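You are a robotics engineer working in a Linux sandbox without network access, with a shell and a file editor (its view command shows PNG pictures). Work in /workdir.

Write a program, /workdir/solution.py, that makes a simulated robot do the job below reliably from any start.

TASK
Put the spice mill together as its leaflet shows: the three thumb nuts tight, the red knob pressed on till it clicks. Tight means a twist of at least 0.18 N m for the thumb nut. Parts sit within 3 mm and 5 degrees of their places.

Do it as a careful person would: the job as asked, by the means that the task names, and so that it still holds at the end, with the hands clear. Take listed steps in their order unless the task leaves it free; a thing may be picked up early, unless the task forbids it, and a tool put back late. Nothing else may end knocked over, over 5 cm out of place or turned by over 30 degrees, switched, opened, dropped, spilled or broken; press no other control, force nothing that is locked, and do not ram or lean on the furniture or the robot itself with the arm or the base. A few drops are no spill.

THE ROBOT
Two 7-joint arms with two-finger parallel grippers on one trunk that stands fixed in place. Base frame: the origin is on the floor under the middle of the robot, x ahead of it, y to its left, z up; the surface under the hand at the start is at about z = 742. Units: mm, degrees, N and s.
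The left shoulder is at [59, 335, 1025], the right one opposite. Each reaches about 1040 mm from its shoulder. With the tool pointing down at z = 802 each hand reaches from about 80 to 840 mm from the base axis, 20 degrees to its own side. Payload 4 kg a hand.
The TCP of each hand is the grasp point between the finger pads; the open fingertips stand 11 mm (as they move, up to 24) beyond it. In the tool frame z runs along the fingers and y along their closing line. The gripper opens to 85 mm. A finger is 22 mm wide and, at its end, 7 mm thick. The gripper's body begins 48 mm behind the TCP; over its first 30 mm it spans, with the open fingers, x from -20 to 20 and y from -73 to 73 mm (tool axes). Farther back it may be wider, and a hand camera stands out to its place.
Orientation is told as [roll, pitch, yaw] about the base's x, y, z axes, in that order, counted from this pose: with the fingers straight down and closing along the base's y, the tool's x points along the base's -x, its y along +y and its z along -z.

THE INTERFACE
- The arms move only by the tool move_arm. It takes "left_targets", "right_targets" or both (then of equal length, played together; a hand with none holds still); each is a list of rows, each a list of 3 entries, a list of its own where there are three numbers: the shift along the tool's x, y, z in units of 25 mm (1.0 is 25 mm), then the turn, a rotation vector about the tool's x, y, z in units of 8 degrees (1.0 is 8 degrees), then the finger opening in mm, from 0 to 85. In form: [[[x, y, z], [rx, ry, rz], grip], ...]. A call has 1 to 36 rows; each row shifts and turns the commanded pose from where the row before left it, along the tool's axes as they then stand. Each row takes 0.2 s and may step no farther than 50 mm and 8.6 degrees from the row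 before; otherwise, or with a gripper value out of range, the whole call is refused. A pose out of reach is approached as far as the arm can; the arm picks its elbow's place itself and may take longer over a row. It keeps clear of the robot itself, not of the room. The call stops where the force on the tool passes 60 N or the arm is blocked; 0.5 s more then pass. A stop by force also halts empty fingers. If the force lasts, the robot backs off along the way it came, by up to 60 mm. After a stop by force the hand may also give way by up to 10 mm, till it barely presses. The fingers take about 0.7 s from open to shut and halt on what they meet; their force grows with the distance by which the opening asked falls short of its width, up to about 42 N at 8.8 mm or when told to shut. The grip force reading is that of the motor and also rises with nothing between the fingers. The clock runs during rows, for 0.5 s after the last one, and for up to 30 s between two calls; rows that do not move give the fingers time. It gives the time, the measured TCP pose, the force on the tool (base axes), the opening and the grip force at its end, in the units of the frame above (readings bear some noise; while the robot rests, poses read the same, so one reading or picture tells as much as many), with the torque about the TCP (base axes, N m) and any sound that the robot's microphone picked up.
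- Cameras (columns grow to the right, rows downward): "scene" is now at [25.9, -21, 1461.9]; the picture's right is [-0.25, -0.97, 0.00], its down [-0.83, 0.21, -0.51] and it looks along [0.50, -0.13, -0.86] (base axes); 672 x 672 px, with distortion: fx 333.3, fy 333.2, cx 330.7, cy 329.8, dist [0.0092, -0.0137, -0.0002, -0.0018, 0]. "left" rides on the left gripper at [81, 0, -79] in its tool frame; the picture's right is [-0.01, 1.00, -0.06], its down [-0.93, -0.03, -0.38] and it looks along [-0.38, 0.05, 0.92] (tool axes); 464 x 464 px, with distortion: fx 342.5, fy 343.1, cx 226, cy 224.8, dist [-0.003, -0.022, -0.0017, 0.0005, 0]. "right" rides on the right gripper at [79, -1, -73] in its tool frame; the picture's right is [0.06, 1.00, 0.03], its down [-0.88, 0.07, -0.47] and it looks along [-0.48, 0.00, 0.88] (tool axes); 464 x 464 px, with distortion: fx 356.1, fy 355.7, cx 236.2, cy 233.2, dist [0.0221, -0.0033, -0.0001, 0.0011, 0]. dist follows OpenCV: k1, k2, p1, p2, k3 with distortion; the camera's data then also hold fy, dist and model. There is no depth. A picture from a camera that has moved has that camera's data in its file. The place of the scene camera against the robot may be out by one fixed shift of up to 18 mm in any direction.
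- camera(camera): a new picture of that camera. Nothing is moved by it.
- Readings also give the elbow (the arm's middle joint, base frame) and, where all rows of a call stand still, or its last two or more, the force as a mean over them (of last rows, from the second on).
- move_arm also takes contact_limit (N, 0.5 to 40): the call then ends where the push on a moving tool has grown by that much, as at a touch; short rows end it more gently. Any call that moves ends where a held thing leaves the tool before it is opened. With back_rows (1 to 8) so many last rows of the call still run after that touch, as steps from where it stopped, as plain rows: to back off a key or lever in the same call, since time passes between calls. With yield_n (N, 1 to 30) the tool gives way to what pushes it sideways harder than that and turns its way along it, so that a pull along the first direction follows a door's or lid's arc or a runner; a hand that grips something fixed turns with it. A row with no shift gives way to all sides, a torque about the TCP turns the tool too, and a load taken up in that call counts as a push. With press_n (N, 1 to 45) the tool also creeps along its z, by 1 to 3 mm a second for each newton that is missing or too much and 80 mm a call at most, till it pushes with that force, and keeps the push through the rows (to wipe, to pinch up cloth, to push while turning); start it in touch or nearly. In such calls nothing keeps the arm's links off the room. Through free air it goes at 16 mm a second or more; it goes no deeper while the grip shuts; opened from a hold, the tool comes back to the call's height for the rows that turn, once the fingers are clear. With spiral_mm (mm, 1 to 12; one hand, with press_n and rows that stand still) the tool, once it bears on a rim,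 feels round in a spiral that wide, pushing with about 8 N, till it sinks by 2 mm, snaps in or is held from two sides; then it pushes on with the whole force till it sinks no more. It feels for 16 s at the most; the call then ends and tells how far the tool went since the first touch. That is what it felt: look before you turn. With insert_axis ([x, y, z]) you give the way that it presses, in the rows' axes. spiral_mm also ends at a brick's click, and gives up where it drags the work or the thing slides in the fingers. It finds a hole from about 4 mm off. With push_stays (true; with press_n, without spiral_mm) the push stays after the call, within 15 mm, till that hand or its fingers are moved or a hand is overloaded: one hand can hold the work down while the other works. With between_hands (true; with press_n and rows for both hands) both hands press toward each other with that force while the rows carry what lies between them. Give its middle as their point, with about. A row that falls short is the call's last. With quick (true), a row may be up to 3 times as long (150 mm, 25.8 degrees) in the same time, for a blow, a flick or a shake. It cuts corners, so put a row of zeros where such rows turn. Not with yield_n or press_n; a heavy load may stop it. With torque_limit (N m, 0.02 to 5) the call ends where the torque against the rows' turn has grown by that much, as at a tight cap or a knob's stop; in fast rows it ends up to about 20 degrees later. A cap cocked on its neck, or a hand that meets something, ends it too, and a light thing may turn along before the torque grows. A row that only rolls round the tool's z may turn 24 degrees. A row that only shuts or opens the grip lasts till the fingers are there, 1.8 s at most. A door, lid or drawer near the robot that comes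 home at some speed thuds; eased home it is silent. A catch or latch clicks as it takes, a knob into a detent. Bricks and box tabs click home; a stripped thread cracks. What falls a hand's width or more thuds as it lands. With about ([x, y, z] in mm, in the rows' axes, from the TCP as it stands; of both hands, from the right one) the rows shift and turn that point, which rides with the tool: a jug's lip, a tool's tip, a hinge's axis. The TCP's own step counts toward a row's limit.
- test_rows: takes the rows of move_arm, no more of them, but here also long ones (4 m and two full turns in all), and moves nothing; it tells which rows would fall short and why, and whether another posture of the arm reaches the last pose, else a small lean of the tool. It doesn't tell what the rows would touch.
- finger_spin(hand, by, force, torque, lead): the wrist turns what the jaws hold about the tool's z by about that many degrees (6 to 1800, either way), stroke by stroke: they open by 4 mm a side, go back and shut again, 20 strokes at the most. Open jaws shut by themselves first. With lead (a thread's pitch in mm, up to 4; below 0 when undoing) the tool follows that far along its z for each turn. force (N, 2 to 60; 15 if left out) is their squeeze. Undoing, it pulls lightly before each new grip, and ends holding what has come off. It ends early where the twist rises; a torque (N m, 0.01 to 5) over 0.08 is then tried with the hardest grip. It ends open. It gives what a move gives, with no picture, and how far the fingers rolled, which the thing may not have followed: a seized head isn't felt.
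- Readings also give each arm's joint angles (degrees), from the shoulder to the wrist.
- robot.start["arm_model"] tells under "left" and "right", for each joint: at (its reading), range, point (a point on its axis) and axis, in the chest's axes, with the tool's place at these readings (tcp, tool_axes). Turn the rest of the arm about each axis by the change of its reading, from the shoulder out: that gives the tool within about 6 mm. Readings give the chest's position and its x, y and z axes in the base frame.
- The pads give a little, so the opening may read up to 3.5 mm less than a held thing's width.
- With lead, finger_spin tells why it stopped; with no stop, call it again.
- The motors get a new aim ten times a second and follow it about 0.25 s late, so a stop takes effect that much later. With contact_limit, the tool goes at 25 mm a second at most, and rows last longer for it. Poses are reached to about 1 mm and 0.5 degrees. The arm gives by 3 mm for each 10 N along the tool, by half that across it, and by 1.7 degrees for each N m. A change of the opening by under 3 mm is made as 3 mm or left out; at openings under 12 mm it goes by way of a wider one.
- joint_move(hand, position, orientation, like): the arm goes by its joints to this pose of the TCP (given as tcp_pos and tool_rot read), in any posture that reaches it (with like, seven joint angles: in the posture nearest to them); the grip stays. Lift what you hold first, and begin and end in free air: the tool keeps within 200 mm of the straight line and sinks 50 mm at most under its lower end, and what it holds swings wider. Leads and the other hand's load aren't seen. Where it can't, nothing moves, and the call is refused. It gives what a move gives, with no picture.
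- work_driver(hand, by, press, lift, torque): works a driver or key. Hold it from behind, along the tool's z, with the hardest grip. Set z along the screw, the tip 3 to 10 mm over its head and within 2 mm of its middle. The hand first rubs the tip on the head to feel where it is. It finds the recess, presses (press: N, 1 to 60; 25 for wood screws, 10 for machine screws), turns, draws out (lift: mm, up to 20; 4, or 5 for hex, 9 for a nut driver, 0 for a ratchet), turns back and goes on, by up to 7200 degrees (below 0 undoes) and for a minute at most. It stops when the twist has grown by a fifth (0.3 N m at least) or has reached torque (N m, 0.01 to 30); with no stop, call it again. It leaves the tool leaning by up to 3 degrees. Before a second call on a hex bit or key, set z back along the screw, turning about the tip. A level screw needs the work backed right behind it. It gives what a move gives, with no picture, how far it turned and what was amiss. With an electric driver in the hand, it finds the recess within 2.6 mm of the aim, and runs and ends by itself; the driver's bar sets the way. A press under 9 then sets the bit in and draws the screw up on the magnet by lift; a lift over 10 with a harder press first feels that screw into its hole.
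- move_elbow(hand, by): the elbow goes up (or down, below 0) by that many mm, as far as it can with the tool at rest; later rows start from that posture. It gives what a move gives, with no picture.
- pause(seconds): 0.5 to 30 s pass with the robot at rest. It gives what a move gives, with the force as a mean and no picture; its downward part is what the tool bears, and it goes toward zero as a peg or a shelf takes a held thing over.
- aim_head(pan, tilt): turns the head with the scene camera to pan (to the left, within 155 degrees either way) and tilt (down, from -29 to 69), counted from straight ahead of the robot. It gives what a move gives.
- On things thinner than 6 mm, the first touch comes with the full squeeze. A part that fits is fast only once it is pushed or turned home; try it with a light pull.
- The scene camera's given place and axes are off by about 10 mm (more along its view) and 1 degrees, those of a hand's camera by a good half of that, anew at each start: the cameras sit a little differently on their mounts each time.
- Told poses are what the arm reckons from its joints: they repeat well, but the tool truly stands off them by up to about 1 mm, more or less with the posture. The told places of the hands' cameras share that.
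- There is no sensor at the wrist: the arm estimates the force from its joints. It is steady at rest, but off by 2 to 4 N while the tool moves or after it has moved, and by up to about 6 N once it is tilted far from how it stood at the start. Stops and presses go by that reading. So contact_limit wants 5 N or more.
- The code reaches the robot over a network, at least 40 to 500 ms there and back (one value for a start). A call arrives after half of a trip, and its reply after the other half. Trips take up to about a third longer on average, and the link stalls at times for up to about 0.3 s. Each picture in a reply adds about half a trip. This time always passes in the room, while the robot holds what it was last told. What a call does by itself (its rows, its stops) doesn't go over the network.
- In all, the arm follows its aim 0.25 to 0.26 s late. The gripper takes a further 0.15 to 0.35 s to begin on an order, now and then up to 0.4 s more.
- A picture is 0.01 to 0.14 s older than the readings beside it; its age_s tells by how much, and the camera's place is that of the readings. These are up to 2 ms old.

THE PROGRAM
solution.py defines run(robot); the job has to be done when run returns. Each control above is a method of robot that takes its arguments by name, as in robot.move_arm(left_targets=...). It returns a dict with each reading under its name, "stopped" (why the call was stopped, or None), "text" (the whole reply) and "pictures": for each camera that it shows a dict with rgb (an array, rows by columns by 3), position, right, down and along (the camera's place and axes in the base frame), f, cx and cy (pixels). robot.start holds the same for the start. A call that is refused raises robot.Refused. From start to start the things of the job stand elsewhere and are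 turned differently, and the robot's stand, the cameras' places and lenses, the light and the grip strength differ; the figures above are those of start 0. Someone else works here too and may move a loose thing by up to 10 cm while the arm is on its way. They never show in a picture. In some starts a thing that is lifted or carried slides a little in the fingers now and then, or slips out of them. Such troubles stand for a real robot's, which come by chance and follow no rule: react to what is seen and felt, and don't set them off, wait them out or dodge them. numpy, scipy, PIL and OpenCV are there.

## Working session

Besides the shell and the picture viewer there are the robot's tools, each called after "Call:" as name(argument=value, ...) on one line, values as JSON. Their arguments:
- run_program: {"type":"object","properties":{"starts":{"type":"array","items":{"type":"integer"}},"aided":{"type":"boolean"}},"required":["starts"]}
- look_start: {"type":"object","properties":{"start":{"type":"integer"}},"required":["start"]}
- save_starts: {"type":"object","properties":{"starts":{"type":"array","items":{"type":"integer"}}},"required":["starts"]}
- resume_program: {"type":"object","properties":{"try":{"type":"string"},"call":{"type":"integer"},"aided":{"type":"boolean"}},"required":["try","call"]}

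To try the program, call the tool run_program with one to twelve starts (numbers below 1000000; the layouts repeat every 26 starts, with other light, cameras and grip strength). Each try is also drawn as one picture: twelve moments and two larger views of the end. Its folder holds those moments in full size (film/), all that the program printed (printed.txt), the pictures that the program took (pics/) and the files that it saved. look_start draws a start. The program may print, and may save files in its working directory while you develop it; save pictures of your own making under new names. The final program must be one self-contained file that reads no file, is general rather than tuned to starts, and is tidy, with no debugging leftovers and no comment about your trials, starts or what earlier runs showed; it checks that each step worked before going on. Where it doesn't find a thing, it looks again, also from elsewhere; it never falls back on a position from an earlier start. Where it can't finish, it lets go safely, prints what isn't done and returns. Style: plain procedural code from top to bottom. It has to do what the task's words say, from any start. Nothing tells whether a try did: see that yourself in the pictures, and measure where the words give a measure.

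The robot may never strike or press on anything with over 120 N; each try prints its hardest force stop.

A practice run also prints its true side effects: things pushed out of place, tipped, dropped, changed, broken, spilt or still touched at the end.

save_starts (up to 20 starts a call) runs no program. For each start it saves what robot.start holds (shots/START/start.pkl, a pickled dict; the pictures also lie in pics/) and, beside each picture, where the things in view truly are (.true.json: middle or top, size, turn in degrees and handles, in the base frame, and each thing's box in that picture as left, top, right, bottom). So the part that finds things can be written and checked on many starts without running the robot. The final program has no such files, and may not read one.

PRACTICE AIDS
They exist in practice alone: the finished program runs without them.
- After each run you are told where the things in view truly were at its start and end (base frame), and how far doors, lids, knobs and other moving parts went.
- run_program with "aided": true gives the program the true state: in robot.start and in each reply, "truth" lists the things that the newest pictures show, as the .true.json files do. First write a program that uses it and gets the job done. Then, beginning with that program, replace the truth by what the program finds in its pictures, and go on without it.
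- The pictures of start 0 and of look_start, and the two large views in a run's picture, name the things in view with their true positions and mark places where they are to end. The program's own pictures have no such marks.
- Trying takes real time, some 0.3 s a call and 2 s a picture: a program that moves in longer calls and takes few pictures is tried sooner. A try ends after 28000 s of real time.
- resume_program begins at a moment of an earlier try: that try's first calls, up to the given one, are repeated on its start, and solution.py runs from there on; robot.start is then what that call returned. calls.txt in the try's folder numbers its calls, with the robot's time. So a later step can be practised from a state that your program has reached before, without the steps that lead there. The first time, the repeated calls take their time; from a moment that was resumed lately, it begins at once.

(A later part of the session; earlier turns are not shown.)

```bash
cd /workdir && ls && wc -l src/*.py tmp/*.py tmp/*.sh && cat src/a_head.py src/b_shapes.py src/c_motion.py
```

```text
__pycache__
pics
runs
shots
solution.py
src
start0
tmp
    99 src/a_head.py
   143 src/b_shapes.py
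   125 src/c_motion.py
   173 src/d_vision.py
   184 src/e_search.py
    45 src/f_calibrate.py
   193 src/g_room.py
   258 src/h_handling.py
   331 src/i_steps.py
    74 src/j_run.py
    89 tmp/base.py
    44 tmp/collect.py
    20 tmp/crops.py
    92 tmp/dev_head.py
    23 tmp/exp1.py
    76 tmp/exp2.py
    22 tmp/exp3.py
    23 tmp/exp4.py
     5 tmp/full.py
    16 tmp/handgrid.py
    12 tmp/held.py
    72 tmp/lib.py
   144 tmp/measure.py
    16 tmp/mont.py
     9 tmp/showpk.py
    27 tmp/t1.py
    10 tmp/t2.py
    21 tmp/t3.py
     9 tmp/t4.py
    26 tmp/t5.py
     8 tmp/t6.py
    11 tmp/v1.py
   117 tmp/vis0.py
     2 tmp/last.sh
     2 tmp/mk.sh
  2521 total
"""Assemble the spice mill in the leaflet's order.

Things are found by fitting edge models of them to the hand cameras' pictures. Lengths are in mm,
angles in degrees, and a pose is a 4 x 4 matrix in the base frame.
"""
import functools
import itertools
from types import SimpleNamespace

import cv2
import numpy as np
from scipy.fft import fft2, ifft2
from scipy.spatial.transform import Rotation

HANDS = ('left', 'right')
SIDE = {'left': 1, 'right': -1}
UP = np.array([0.0, 0.0, 1.0])

now = SimpleNamespace()


class GiveUp(Exception):
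    """The job cannot be carried on."""


class Setback(Exception):
    """A step went wrong and may be tried again."""


# ---------------------------------------------------------------- poses

def wrap(angle):
    return (angle + 180.0) % 360.0 - 180.0


def norm(v):
    return np.linalg.norm(v, axis=-1)


def unit(v):
    return v / (norm(v)[..., None] + 1e-9)


def bearing(v):
    return np.degrees(np.arctan2(v[1], v[0]))


def angle_between(a, b):
    return np.degrees(np.arccos(np.clip(unit(a) @ unit(b), -1, 1)))


def turn(vector):
    return Rotation.from_rotvec(np.radians(vector)).as_matrix()


def turn_vector(R):
    return np.degrees(Rotation.from_matrix(R).as_rotvec())


def pose(p=(0, 0, 0), R=np.eye(3)):
    T = np.eye(4)
    T[:3, :3], T[:3, 3] = R, p
    return T


def inverse(T):
    return pose(-T[:3, 3] @ T[:3, :3], T[:3, :3].T)


def apply(T, points):
    return np.asarray(points, float) @ T[:3, :3].T + T[:3, 3]


def shifted(T, by):
    return pose(T[:3, 3] + by, T[:3, :3])


def turned_about(T, point, vector):
    R = turn(vector)
    return pose(point + R @ (T[:3, 3] - point), R @ T[:3, :3])


def between(A, B, share):
    swing = turn_vector(B[:3, :3] @ A[:3, :3].T)
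    return pose(A[:3, 3] + share * (B[:3, 3] - A[:3, 3]), turn(share * swing) @ A[:3, :3])


def apart(A, B):
    return norm(A[:3, 3] - B[:3, 3]), norm(turn_vector(A[:3, :3].T @ B[:3, :3]))


def hand_axes(heading, lean=0.0, roll=0.0):
    """Fingers down, the camera on the side `heading`; `lean` swings the fingers toward that side."""
    return Rotation.from_euler('xyz', [roll, lean, heading + 180], degrees=True).as_matrix() * [-1, 1, -1]


def swing_onto(a, b):
    """The shortest turn that takes direction a to direction b."""
    return unit(np.cross(a, b)) * angle_between(a, b)


# ---------------------------------------------------------------- shapes
# A shape is a set of solids with points along their edges; a point is a row of place and direction.

def box(x0, x1, y0, y1, z0, z1):
    hull = np.array(list(itertools.product((x0, x1), (y0, y1), (z0, z1))), float)
    return SimpleNamespace(low=hull.min(0), high=hull.max(0), hull=hull, frame=np.eye(4), profile=None)


def lathed(profile, rims, bore=0.0, frame=np.eye(4)):
    """A round solid from (radius, height) pairs; `rims` lists those that are sharp edges."""
    profile = np.array(profile, float)
    r = profile[:, 0].max()
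    return SimpleNamespace(low=np.array([-r, -r, profile[0, 1]]), high=np.array([r, r, profile[-1, 1]]),
                           hull=np.vstack([circle(*ring, frame)[:, :3] for ring in profile]),
                           frame=frame, profile=profile, rims=rims, bore=bore)


def line(a, b, gap=2.0):
    a, b = np.array(a, float), np.array(b, float)
    count = int(np.clip(norm(b - a) / gap, 2, 24))
    return np.hstack([np.linspace(a, b, count + 2)[1:-1], np.tile(unit(b - a), (count, 1))])


def circle(r, z, frame=np.eye(4)):
    t = np.linspace(0, 2 * np.pi, int(np.clip(np.pi * r, 16, 60)), endpoint=False)
    points = apply(frame, np.c_[r * np.cos(t), r * np.sin(t), z + 0 * t])
    return np.hstack([points, np.c_[-np.sin(t), np.cos(t), 0 * t] @ frame[:3, :3].T])


def rectangle(x0, x1, y0, y1, z):
    corners = [(x0, y0, z), (x1, y0, z), (x1, y1, z), (x0, y1, z)]
    return np.vstack([line(corners[i - 1], corners[i]) for i in range(4)])


def shape(solids, marks=()):
    edges, flanks, bends = list(marks), [], []
    for s in solids:
        if s.profile is None:
            (x0, y0, z0), (x1, y1, z1) = s.low, s.high
            edges += [rectangle(x0, x1, y0, y1, z) for z in (z0, z1)]
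            edges += [line((x, y, z0), (x, y, z1)) for x in (x0, x1) for y in (y0, y1)]
            continue
        edges += [circle(*s.profile[i], s.frame) for i in s.rims]
        edges += [circle(s.bore, z, s.frame) for z in (s.low[2], s.high[2]) if s.bore]
        for a, b in zip(s.profile, s.profile[1:]):
            flanks += [[*apply(s.frame, (0, 0, z)), *s.frame[:3, 2], r, dr / dz]
                       for r, z, _, dr, dz, _ in line([*a, 0], [*b, 0]) if dz > 0.3]
        for i in set(range(1, len(s.profile) - 1)) - set(s.rims):
            ring, axis = circle(*s.profile[i], s.frame), s.frame[:3, 2]
            faces = [dz * np.cross(ring[:, 3:], axis) - dr * axis for dr, dz in np.diff(s.profile[i - 1:i + 2], axis=0)]
            bends += list(np.hstack([ring, *faces]))
    hull = np.vstack([s.hull for s in solids])
    middle = (hull.min(0) + hull.max(0)) / 2
    return SimpleNamespace(solids=solids, edges=np.vstack(edges), flanks=np.reshape(flanks, (-1, 8)),
                           bends=np.reshape(bends, (-1, 12)), hull=hull, middle=middle, radius=norm(hull - middle).max())


def peg(x, r, z0, z1):
    return lathed([(r, z0), (r, z1)], [1], frame=pose((x, 0, 0)))


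# The mill at its usual size. The body's origin is under the spindle and its drawer opens toward -y.
LEDGE, DECK, SPINDLE_TOP, STUD_X, STUD_TOP, PIN_X, PIN_TOP = 7.3, 61.1, 153.5, 67.0, 78.5, 80.3, 21.5
DRAWER_PULL = lathed([(7.7, 7), (7.7, 15.6)], [0, 1], frame=pose((0, -40.7, 17.5), turn((90, 0, 0))))
SHAPES = {
    'body': shape([box(-90, 90, -75, 55, 0, LEDGE), box(-82.6, -30.6, -47.5, 47.5, LEDGE, 44),
                   box(30.6, 82.6, -47.5, 47.5, LEDGE, 44), box(-30.6, 30.6, 36, 47.5, LEDGE, 44),
                   box(-84.7, 84.7, -49.7, 49.7, 44, DECK), lathed([(24.9, DECK), (24.9, 67.1)], [0, 1], 21.2),
                   peg(0, 5, DECK, 131.3), box(-3.3, 3.3, -3.3, 3.3, 131.3, 140.7), peg(0, 2.9, 140.7, SPINDLE_TOP),
                   peg(STUD_X, 2.9, DECK, STUD_TOP), peg(-STUD_X, 2.9, DECK, STUD_TOP)]),
    'drawer': shape([box(-28.6, 28.6, -40.7, 40.7, 0, 33.4)] + [DRAWER_PULL] * 4,  # only its pull tells its front
                    [rectangle(-25.6, 25.6, -37.7, 37.7, 33.4)]),
    'ring': shape([lathed([(19.9, 0), (19.9, 17.8)], [0, 1], 15.9)]),
    'cone': shape([lathed([(13.3, 0), (13.3, 5), (9.8, 18.6), (9.8, 29.8)], [0, 3], 5.4)]),
    'sleeve': shape([lathed([(7.9, 0), (7.9, 39.4)], [0, 1], 5.65)]),
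    'hopper': shape([lathed([(29.3, 0), (29.3, 54.8)], [0, 1], 26.2),
                     box(28, 77.7, -10.8, 10.8, 0, 4.7), box(-77.7, -28, -10.8, 10.8, 0, 4.7)],
                    [circle(3.7, 4.7, pose((x, 0, 0))) for x in (-STUD_X, STUD_X)]),
    'cover': shape([lathed([(25, 0), (25, 5), (29.5, 5), (29.5, 8), (14, 9), (14, 18.4)], [2, 3, 4, 5], 8.4)]),
    'crank': shape([box(-10.8, 10.8, -10.8, 10.8, 0, 9.4), box(10.8, 89.5, -6.6, 6.6, 0, 7.3),
                    peg(PIN_X, 2.8, 7.3, PIN_TOP)], [rectangle(-4.07, 4.07, -4.07, 4.07, 9.4)]),
    'nut': shape([lathed([(8, 0), (8, 4.5), (12.6, 4.5), (12.6, 12.9), (12, 13.7)], [2, 4], 3.15)]),
    'knob': shape([lathed([(9.4, 0), (8.6, 9.1), (12, 17.4), (12.9, 25.3), (10.4, 29.6), (8.8, 32.5)], [0, 5])],
                  [circle(3.6, 0)]),
}


def fingertip(opening):
    """How far the fingertips stand beyond the TCP."""
    return np.sqrt(56.8 ** 2 - (opening / 2 - 5.4) ** 2) - 32.04


def finger_solids(opening):
    y, z = opening / 2, fingertip(opening)
    return [solid for s in (1, -1) for solid in (
        box(-11, 11, s * y, s * (y + 7.5), z - 38, z),
        box(-8, 8, s * y, s * (y + 15), z - 45, z - 6),
        box(-19.5, 19.5, s * (y + 0.5), s * (y + 14), z - 62, z - 38),
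        box(-14, 14, s * (y + 0.5), s * (y + 32), z - 62, z - 43))]


def finger_shape(opening):
    """The edges of the pads that a hand camera sees against the table."""
    y, z = opening / 2, fingertip(opening)
    edges = [edge for s in (1, -1) for edge in (
        line((-11, s * y, z - 36), (-11, s * y, z - 6), 3), line((-6, s * y, z), (6, s * y, z)),
        line((9.3, s * y, z - 1.2), (9.3, s * (y + 7), z - 1.2), 1))]
    return SimpleNamespace(solids=[], edges=np.vstack(edges), flanks=np.zeros((0, 8)), bends=np.zeros((0, 12)))


def outline(form, eye):
    """The edge points of a shape together with those where its round flanks turn away from the eye."""
    centre, axis, r, slope = np.split(form.flanks, [3, 6, 7], axis=1)
    height = ((eye - centre) * axis).sum(1, keepdims=True)
    toward = eye - centre - height * axis
    cos = (r + slope * height) / (norm(toward)[:, None] + 1e-9)
    facing = ((eye - form.bends[:, None, :3]) * form.bends[:, 6:].reshape(-1, 2, 3)).sum(2)
    points = [form.edges, form.bends[facing.prod(1) < 0, :6]]
    for side in (1, -1):
        out = cos * unit(toward) + side * np.sqrt(np.maximum(0, 1 - cos ** 2)) * np.cross(axis, unit(toward))
        points.append(np.hstack([centre + r * out, axis + slope * out])[abs(cos[:, 0]) < 0.9])
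    return np.vstack(points)


def hidden(points, eye, solids, skin):
    """Which points lie behind the solids, these being taken as thinner by `skin`."""
    behind = np.zeros(len(points), bool)
    for s in solids:
        start, ray = (points - s.frame[:3, 3]) @ s.frame[:3, :3], (eye - points) @ s.frame[:3, :3] + 1e-9
        a, b = (s.low + skin - start) / ray, (s.high - skin - start) / ray
        enter, leave = np.maximum(np.minimum(a, b).max(1), 0), np.minimum(np.maximum(a, b).min(1), 1)
        hit = enter < leave
        if s.profile is not None and hit.any():
            start, ray, enter, leave = start[hit], ray[hit], enter[hit], leave[hit]
            shares = np.r_[0.01, 0.03, np.linspace(0.07, 0.99, 14)]
            inside = start[:, None] + ray[:, None] * (enter[:, None] + np.outer(leave - enter, shares))[..., None]
            r = np.hypot(inside[..., 0], inside[..., 1])
            wall = np.interp(inside[..., 2], s.profile[:, 1], s.profile[:, 0])
            hit[hit] = ((r < wall - skin) & (r >= (s.bore and s.bore + skin))).any(1)
        behind |= hit
    return behind


# ---------------------------------------------------------------- the arms

UPPER_ARM, FOREARM, WRIST_TO_TCP = 420.7, 314.4, 309.5
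FULL_STRETCH = 718.0


def shoulder(hand):
    return np.array([59.0, 335.0 * SIDE[hand], 1025.0])


def stretch(hand, T):
    """From the shoulder to the wrist."""
    return T[:3, 3] - WRIST_TO_TCP * T[:3, 2] - shoulder(hand)


def posture(hand, T):
    """The joint angles at which the arm takes this pose with its elbow up."""
    span = stretch(hand, T)
    length, way = norm(span), unit(span)
    along = min((UPPER_ARM ** 2 - FOREARM ** 2 + length ** 2) / (2 * length), UPPER_ARM)
    upper_arm = along * way + np.sqrt(UPPER_ARM ** 2 - along ** 2) * unit(UP - way[2] * way)
    forearm, ahead = unit(span - upper_arm), unit(span * [1, 1, 0])
    across, fingers = np.array([-ahead[1], ahead[0], 0]), T[:3, 2]
    under = forearm[2] * ahead - (forearm @ ahead) * UP
    return np.array([-SIDE[hand] * bearing(span), bearing((upper_arm[2], upper_arm @ ahead)), 0,
                     angle_between(upper_arm, forearm), SIDE[hand] * bearing((fingers @ under, fingers @ across)),
                     angle_between(forearm, fingers), -SIDE[hand] * bearing(forearm @ T[:3, :3])])


def strain(hand, T):
    """Zero for an easy pose, more toward the joints' limits, infinite beyond them."""
    length, (_, upper_arm, _, _, _, bend, twist) = norm(stretch(hand, T)), posture(hand, T)
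    if not (280 < length < FULL_STRETCH and 16 < bend < 110 and abs(twist) < 163):
        return np.inf
    return (max(0, length - 640) / 60 + max(0, 340 - length) / 60 + max(0, 12 - upper_arm) / 6
            + max(0, 35 - bend) / 15 + max(0, bend - 95) / 15 + max(0, abs(twist) - 110) / 50)


def within_reach(hand, T):
    """The pose, leant about its TCP if the arm is too short for it."""
    for _ in range(50):
        if norm(stretch(hand, T)) < FULL_STRETCH - 2:
            break
        T = turned_about(T, T[:3, 3], unit(np.cross(T[:3, 2], T[:3, 3] - shoulder(hand))))
    return T


def reading(hand, name):
    return np.array(now.reply[f'{hand}_{name}'], float)


def tool(hand):
    roll, pitch, yaw = reading(hand, 'tool_rot')
    return pose(reading(hand, 'tcp_pos'), hand_axes(yaw - 180, pitch, roll))


def play(hand, path, rest=0, **options):
    """Send the tool through the poses of `path`; a number in it is a new opening. Returns why it was stopped."""
    path = [*path, *[None] * rest]
    for first in range(0, len(path), 36):
        rows, aim = [], now.aim[hand]
        for entry in path[first:first + 36]:
            step = np.eye(4)
            if np.ndim(entry):
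                step, aim = inverse(aim) @ entry, entry
            elif entry is not None:
                now.grip[hand] = float(np.clip(entry, 0, 85))
            rows.append([(step[:3, 3] / 25).tolist(), (turn_vector(step[:3, :3]) / 8).tolist(), now.grip[hand]])
        now.reply = now.robot.move_arm(**{hand + '_targets': rows}, **options)
        gap, twist = apart(aim, tool(hand))
        followed = gap < 6 and twist < 2.5 and not now.reply['stopped'] and 'press_n' not in options
        now.aim[hand] = between(aim, tool(hand), 0.5 if followed else 1.0)
        if now.reply['stopped'] or ((gap > 15 or twist > 6) and 'press_n' not in options):
            return now.reply['stopped'] or 'out of reach'
    return None


def raise_elbow(hand):
    """The elbow drifts aside as the hand moves, which would in time run a joint into its stop."""
    best = posture(hand, tool(hand))
    if abs(reading(hand, 'joint angles') - best)[2] > 25:
        sag = shoulder(hand)[2] + UPPER_ARM * np.cos(np.radians(best[1])) - reading(hand, 'elbow')[2]
        now.reply = now.robot.move_elbow(hand=hand, by=float(np.clip(sag + 10, 10, 200)))


def line_path(A, B, step):
    gap, twist = apart(A, B)
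    count = int(max(1, np.ceil(gap / step), np.ceil(twist / 8)))
    return [between(A, B, (i + 1) / count) for i in range(count)]


def straight(hand, T, step=20.0, **options):
    return play(hand, line_path(now.aim[hand], T, step), **options)


def set_grip(hand, opening):
    play(hand, [opening])


def settle(hand, T, point=(0, 0, 0), tolerance=0.35):
    """Correct the pose till `point` (tool frame) lies sideways within the tolerance of where T puts it."""
    for attempt in range(8):
        miss = apply(T, point) - apply(tool(hand), point)
        if norm(miss[:2]) < tolerance * (1 + attempt / 8) and abs(miss[2]) < 0.9 and apart(T, tool(hand))[1] < 0.6:
            return
        straight(hand, T, 5)


def swing_path(hand, A, B, step):
    """From A to B, twisting the wrist the way round that stays inside its range."""
    tilts = [swing_onto(-UP, T[:3, 2]) for T in (A, B)]
    start, end = [bearing(turn(-tilt) @ T[:3, 0]) for tilt, T in zip(tilts, (A, B))]

    def at(share, spin):
        R = turn(tilts[0] + share * (tilts[1] - tilts[0])) @ hand_axes(start + share * spin)
        return within_reach(hand, pose(A[:3, 3] + share * (B[:3, 3] - A[:3, 3]), R))

    spin = wrap(end - start)
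    twists = [reading(hand, 'joint angles')[6]] + [posture(hand, at(share, spin))[6] for share in np.linspace(0, 1, 12)]
    spin += SIDE[hand] * 360 * np.round(np.unwrap(twists, period=360)[-1] / 360)
    count = int(max(1, np.ceil(apart(A, B)[0] / step), np.ceil(np.hypot(spin, norm(tilts[1] - tilts[0])) / 7.5)))
    marks = [A] + [at((i + 1) / count, spin) for i in range(count)]
    return [T for a, b in zip(marks, marks[1:]) for T in line_path(a, b, 45)]
```

```bash
cd /workdir && cat src/d_vision.py src/e_search.py
```

```text
# ---------------------------------------------------------------- pictures

COLOUR_MIX = np.array([[1 / 3, 1 / 3, 1 / 3], [0.9, -0.9, 0], [0.45, 0.45, -0.9]], np.float32)


def sized(T, scale=None):
    """The pose with this mill's size folded in, to be applied to a shape."""
    return T @ np.diag([scale or now.scale] * 3 + [1.0])


def moved_by(T, change):
    return T @ pose(change[:3], turn(change[3:]))


def camera_pose(picture):
    axes = Rotation.from_matrix(np.c_[picture['right'], picture['down'], picture['along']]).as_matrix()
    return pose(picture['position'], axes)


def make_view(hand, picture, opening):
    """A picture prepared for matching; `field` holds each pixel's edge direction as a doubled angle."""
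    rgb = cv2.GaussianBlur(picture['rgb'].astype(np.float32), (0, 0), 0.8)
    mixed = rgb @ COLOUR_MIX.T
    gx, gy = (cv2.Sobel(mixed, cv2.CV_32F, *order, scale=1 / 8) for order in ((1, 0), (0, 1)))
    power = (gx ** 2 + gy ** 2).sum(2)
    grain = float(np.sqrt(np.median(power))) + 0.3
    field = np.dstack([(gx ** 2 - gy ** 2).sum(2), 2 * (gx * gy).sum(2)]) / (power + (2 * grain) ** 2)[..., None]
    return SimpleNamespace(hand=hand, tool=camera_pose(picture) @ inverse(now.told_mount[hand]), opening=opening,
                           rgb=np.uint8(rgb + 0.5), mixed=mixed, field=field, grain=grain,
                           fingers=finger_solids(opening), distortion=np.float32(picture.get('dist', [0] * 5)),
                           focal=np.float32([picture['f'], picture.get('fy', picture['f'])]),
                           centre=np.float32([picture['cx'], picture['cy']]))


def snap(hand):
    picture = now.robot.camera(camera=hand)['pictures'][hand]
    return make_view(hand, picture, float(reading(hand, 'opening')))


def eye_pose(view):
    return view.tool @ now.mount[view.hand]


def project(view, points):
    """Pixels of points given in the camera's frame."""
    depth = np.maximum(points[..., 2], 1)
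    x, y = np.clip(points[..., 0] / depth, -1.2, 1.2), np.clip(points[..., 1] / depth, -1.2, 1.2)
    k1, k2, p1, p2, k3 = view.distortion
    r2 = x * x + y * y
    gain = 1 + r2 * (k1 + r2 * (k2 + r2 * k3)) + 2 * (p1 * y + p2 * x)
    return np.stack([x * gain + p2 * r2, y * gain + p1 * r2], -1) * view.focal + view.centre


def sample(image, pixels, method=cv2.INTER_LINEAR):
    return cv2.remap(image, pixels.astype(np.float32), None, method, borderMode=cv2.BORDER_REPLICATE)


def in_frame(view, pixels):
    return ((pixels > 4) & (pixels < np.array(view.rgb.shape[1::-1]) - 5)).all(-1)


def in_sight(view, points, others):
    """Which points (base frame) are hidden neither by the fingers nor by the other things."""
    eye = eye_pose(view)[:3, 3]
    clear = ~hidden(apply(inverse(view.tool), points), now.mount[view.hand][:3, 3], view.fingers, -0.6)
    for other in others:
        form, back = SHAPES[other.kind], np.linalg.inv(sized(other.pose))
        start, end = apply(back, points), apply(back, eye)
        if (norm(np.cross(unit(start - end), form.middle - end)) < form.radius).any():
            clear &= ~hidden(start, end, form.solids, 0.0)
    return clear


def sighting(view, form, placing, others=None):
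    """The edge points that show when `placing` puts the shape into the camera's frame, with pixels and normals."""
    eye = np.linalg.inv(placing)[:3, 3]
    edges = outline(form, eye)
    edges = edges[~hidden(edges[:, :3], eye, form.solids, 0.25)]
    whole = len(edges)
    edges = edges[in_frame(view, project(view, apply(placing, edges[:, :3])))]
    if others is not None:
        edges = edges[in_sight(view, apply(eye_pose(view) @ placing, edges[:, :3]), others)]
    pixels = project(view, apply(placing, edges[:, :3]))
    along = unit(project(view, apply(placing, edges[:, :3] + 0.3 * edges[:, 3:])) - pixels)
    return SimpleNamespace(view=view, placing=placing, points=edges[:, :3], pixels=pixels, along=along,
                           normals=along[:, ::-1] * [-1, 1], whole=whole)


def sight(view, kind, T, others):
    return sighting(view, SHAPES[kind], inverse(eye_pose(view)) @ sized(T), others)


def thinned(seen, step):
    seen.points, seen.normals = seen.points[::step], seen.normals[::step]
    return seen


def best_first(scored):
    return sorted(scored, key=lambda entry: -entry[0])


def find_edges(seen, reach):
    """For each point, how far along its normal the picture's edge lies, and how clear it is (0 to 1)."""
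    steps = np.arange(-reach - 1, reach + 1.01, 0.5)
    across = seen.pixels[:, None] + steps[:, None] * seen.normals[:, None]
    profile = sum(sample(seen.view.mixed, across + side * seen.along[:, None], cv2.INTER_CUBIC) / 3
                  for side in (-1.5, 0, 1.5))
    slope, steps = norm(profile[:, 2:] - profile[:, :-2]), steps[2:-2]
    peaks = (slope[:, 1:-1] >= slope[:, :-2]) & (slope[:, 1:-1] > slope[:, 2:])
    rows, best = np.arange(len(slope)), (peaks * np.sqrt(slope[:, 1:-1]) * np.exp(-(steps / reach) ** 2)).argmax(1)
    before, top, after = (slope[rows, best + i] for i in range(3))
    fine = np.clip(0.25 * (before - after) / np.minimum(before - 2 * top + after, -1e-6), -0.5, 0.5)
    return steps[best] + fine, peaks[rows, best] * top ** 2 / (top ** 2 + (2 * seen.view.grain) ** 2)


def agreement(seen, pixels):
    """How well the picture's edges at these pixels run the way the shape's edges do (-1 to 1)."""
    nx, ny = seen.normals.T
    field = sample(seen.view.field, pixels)
    return field[..., 0] * (nx * nx - ny * ny) + field[..., 1] * (2 * nx * ny)


def slide(sightings, shifts):
    """The best of the shifts (base frame) for what is sighted, and its score."""
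    scores, count = np.zeros(len(shifts)), 20
    for seen in sightings:
        if len(seen.points):
            points = apply(seen.placing, seen.points) + (shifts @ eye_pose(seen.view)[:3, :3])[:, None]
            scores += agreement(seen, project(seen.view, points.astype(np.float32))).sum(1)
            count += len(seen.points)
    return scores.max() / count, shifts[scores.argmax()]


def grid(reach, step, height=0):
    flat, tall = (np.arange(-(r // step), r // step + 1) * step for r in (reach, height))
    return np.array(list(itertools.product(flat, flat, tall)), float)


def match(sightings):
    """The share of the sighted edge points that the pictures bear out."""
    total, count = 0.0, 10
    for seen in sightings:
        if len(seen.points):
            offsets, _ = find_edges(seen, 3)
            total += (agreement(seen, seen.pixels[None])[0] * np.exp(-(offsets / 1.5) ** 2)).sum()
            count += len(offsets)
    return total / count


def fit(subjects, placings, spread, reaches):
    """Least-squares fit of shapes to the pictures' edges, searching for these ever closer.

    Each subject is (view, shape, things that may hide it). `placings(x)` puts each into its camera's frame,
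    and `spread` tells how far from zero each of the unknowns x is expected to be.
    """
    x, stiffness = np.zeros(len(spread)), 1 / np.square(spread)
    for reach in reaches:
        normal, pull = np.diag(stiffness), -stiffness * x
        nudged = np.array([placings(x + 0.01 * step) for step in np.eye(len(x))])
        for i, ((view, form, others), placing) in enumerate(zip(subjects, placings(x))):
            seen = sighting(view, form, placing, others)
            if len(seen.points) < 6:
                continue
            offsets, clarity = find_edges(seen, reach)
            weights = clarity / (1 + (offsets / (0.35 * reach)) ** 2) ** 2
            points = seen.points @ nudged[:, i, :3, :3].transpose(0, 2, 1) + nudged[:, i, None, :3, 3]
            slopes = ((project(view, points) - seen.pixels) * seen.normals).sum(2) / 0.01
            normal += (slopes * weights) @ slopes.T
            pull += slopes @ (weights * offsets)
        x = x + np.linalg.solve(normal, pull)
    return x


# ---------------------------------------------------------------- the table from above

CELL, MAP_CORNER = 2.0, np.array([200.0, -700.0])
MAP = np.dstack(np.meshgrid(np.arange(420) * CELL, np.arange(700) * CELL)) + MAP_CORNER


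def cells(points):
    return (np.asarray(points)[..., :2] - MAP_CORNER) / CELL


def disc(radius):
    size = 2 * int(round(radius / CELL)) + 1
    return cv2.getStructuringElement(cv2.MORPH_ELLIPSE, (size, size))


def fill_hull(image, pixels, value=1):
    cv2.fillConvexPoly(image, cv2.convexHull(np.round(pixels * 16).astype(np.int32)), value, shift=4)
    return image


def footprint(kind, T, size=MAP.shape[:2]):
    image = np.zeros(size, np.uint8)
    for solid in SHAPES[kind].solids:
        fill_hull(image, cells(apply(sized(T), solid.hull)))
    return image


def silhouette(view, solids, T):
    image = np.zeros(view.rgb.shape[:2], np.uint8)
    for solid in solids:
        fill_hull(image, project(view, apply(inverse(eye_pose(view)) @ T, solid.hull)))
    return image


def map_pixels(view, height, others):
    """Where the view shows each cell of the map at this height over the table, and whether it does."""
    points = np.dstack([MAP, np.full(MAP.shape[:2], now.table + height)]).astype(np.float32)
    pixels = project(view, cv2.transform(points, inverse(eye_pose(view))[:3]))
    covered = silhouette(view, view.fingers, view.tool)
    for other in others:
        covered |= silhouette(view, SHAPES[other.kind].solids, sized(other.pose))
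    covered[[0, -1]] = covered[:, [0, -1]] = 1
    return pixels, sample(cv2.dilate(covered, np.ones((9, 9))), pixels, cv2.INTER_NEAREST) == 0


def edge_map(views, height, others):
    """The edges at this height that the views agree on, as doubled angles."""
    total, count = 0.0, 0.7
    for view in views:
        pixels, shown = map_pixels(view, height, others)
        field, right = sample(view.field, pixels), np.radians(bearing(eye_pose(view)[:3, 0]))
        total = total + shown * (field[..., 0] - 1j * field[..., 1]) * np.exp(2j * right)
        count = count + shown
    return (total / count).astype(np.complex64)


def bare_table(views):
    """The cells of the map where some view shows nothing but the table's own colour."""
    bare = np.zeros(MAP.shape[:2], bool)
    for view in views:
        pixels, shown = map_pixels(view, 0, [])
        colour = np.log(sample(view.rgb, pixels) + np.float32(8))
        usual = colour[shown & (abs(MAP[..., 0] - 600) < 250) & (abs(MAP[..., 1] + 50) < 500)]
        low, high = np.percentile(usual.sum(1), [45, 85])
        wood = np.median(usual[(usual.sum(1) >= low) & (usual.sum(1) <= high)], axis=0)
        now.wood[view.hand].append(wood)
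        light = (colour - wood).mean(2, keepdims=True)
        bare |= shown & (np.hypot(norm(colour - wood - light) / 0.13, np.minimum(light[..., 0], 0) / 0.9) < 1)
    return bare


def hue(views, kind, T):
    """How much redder and how much yellower than the table a thing at this pose looks."""
    colours = []
    for view in views:
        inside = silhouette(view, SHAPES[kind].solids, sized(T)) > silhouette(view, view.fingers, view.tool)
        if inside.sum() > 100:
            colours.append(np.log(view.rgb[inside] + 8.0) - np.median(now.wood[view.hand], axis=0))
    red, green, blue = np.vstack(colours or [np.zeros(3)]).T
    return np.median(red - green), np.median(green - blue)


# ---------------------------------------------------------------- finding things

ROUND = ('ring', 'cone', 'sleeve', 'cover', 'nut', 'knob')

# The ways each thing can lie, as turns from its upright pose; the likeliest comes first.
RESTS = {'body': [(0, 0, 0)],
         'drawer': [(0, 0, 0), (0, 90, 0), (0, -90, 0), (0, 180, 0), (-90, 0, 0)],
         'ring': [(0, 0, 0), (0, 90, 0)],
         'cone': [(0, 0, 0), (0, 100, 0), (0, 180, 0)],
         'sleeve': [(0, 0, 0), (0, 90, 0)],
         'hopper': [(0, 0, 0), (90, 0, 0), (180, 0, 0)],
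         'cover': [(0, 0, 0), (0, 180, 0), (0, 146, 0)],
         'crank': [(0, 0, 0), (90, 0, 0), (-90, 0, 0)],
         'nut': [(0, 0, 0), (0, 180, 0), (0, 90, 0)],
         'knob': [(0, 80.5, 0), (0, 0, 0), (0, 180, 0)]}


def middle(kind, T):
    return apply(sized(T), SHAPES[kind].middle)


def on_table(kind, R, place):
    """The pose of a thing that rests on the table with these axes and its middle over `place`."""
    T = pose(R=R)
    return shifted(T, np.r_[place[:2] - middle(kind, T)[:2], now.table - apply(sized(T), SHAPES[kind].hull)[:, 2].min()])


def showing(views, kind, T):
    """The views that have the thing in their frame, the nearest first."""
    places = [(apply(inverse(eye_pose(view)), middle(kind, T)), view) for view in views]
    framed = [(-norm(place), view) for place, view in places if in_frame(view, project(view, place))]
    return [view for _, view in best_first(framed)]


def refine(kind, T, views, others, spread=(5, 5, 0.3, 0.01, 0.01, 5), reaches=(5, 3, 2, 2)):
    """The match and the pose that fits the views best. `spread` is for shifts and turns in the base's axes."""
    centre, backs = middle(kind, T), [inverse(eye_pose(view)) for view in views]

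    def changed(x):
        return shifted(turned_about(T, centre, x[3:]), x[:3])

    def placings(x):
        return np.reshape(backs, (-1, 4, 4)) @ sized(changed(x))

    found = changed(fit([(view, SHAPES[kind], others) for view in views], placings, spread, reaches))
    return match([sight(view, kind, found, others) for view in views]), found


def proposals(kind, rest, views, others, count):
    """Poses at which the thing's outline from above fits the map's edges best."""
    form, T = SHAPES[kind], sized(on_table(kind, turn(rest), np.zeros(2)))
    eye = apply(np.linalg.inv(T), (0, 0, now.table + 350))
    edges = outline(form, eye)
    edges = edges[~hidden(edges[:, :3], eye, form.solids, 0.25)]
    points, along = apply(T, edges[:, :3]), unit(edges[:, 3:] @ T[:3, :3].T)
    levels = np.round((points[:, 2] - now.table) / 4) * 4
    spectra = {level: fft2(edge_map(views, level, others)) for level in set(levels) if np.mean(levels == level) > 0.08}
    step = 10 if form.radius < 45 else 4
    best, best_yaw = np.zeros((2, *MAP.shape[:2]))
    for yaw in [0] if kind in ROUND and rest[1] % 180 == 0 else range(0, 360, step):
        places = np.round(points @ turn(yaw * UP).T / CELL).astype(int)
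        directions = -((along @ turn(yaw * UP).T) @ [1, 1j, 0]) ** 2
        total = 0
        for level, spectrum in spectra.items():
            stamp, here = np.zeros_like(spectrum), levels == level
            np.add.at(stamp, (places[here, 1], places[here, 0]), directions[here])
            total = total + spectrum * fft2(stamp).conj()
        score = ifft2(total).real / len(points)
        best_yaw[score > best], best = yaw, np.maximum(best, score)
    peaks = np.argwhere((best == cv2.dilate(best, disc(10))) & (best > 0.05))
    peaks = sorted(map(tuple, peaks), key=lambda cell: -best[cell])[:count]
    return [on_table(kind, turn(best_yaw[cell] * UP) @ turn(rest), MAP[cell]) for cell in peaks]


def home_in(kind, guess, views, others, yaws=(0,), reach=4):
    """The match and the pose that fits best near the guess."""
    views, tried = showing(views, kind, guess)[:5], []
    for yaw in yaws:
        T = turned_about(guess, middle(kind, guess), yaw * UP)
        score, shift = slide([sight(view, kind, T, others) for view in views], grid(reach, 0.8))
        tried.append((score, shifted(T, shift)))
    return refine(kind, best_first(tried)[0][1], views, others)


def looks_right(kind, T, views):
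    redder, yellower = hue(views, kind, T)
    if kind in ('ring', 'cone', 'sleeve', 'crank'):
        return -0.4 < redder < 0.3 and yellower < 0.35
    return {'cover': redder < -0.2, 'knob': redder > 0.3, 'nut': -0.2 < redder < 0.42 and yellower > 0}.get(kind, True)


def search(kind, rests, views, others):
    """The match and the pose at which the views show such a thing on the table, or a match of zero."""
    found = [home_in(kind, guess, views, others, [yaw]) for rest in rests
             for guess in proposals(kind, rest, views, others, 4) for yaw in (0, 180)]
    taken = sum((footprint(other.kind, other.pose) for other in others), np.zeros(MAP.shape[:2]))
    for score, T in best_first(found):
        if looks_right(kind, T, views) and (taken * footprint(kind, T)).sum() < 0.3 * footprint(kind, T).sum():
            return score, T
    return 0.0, None
```

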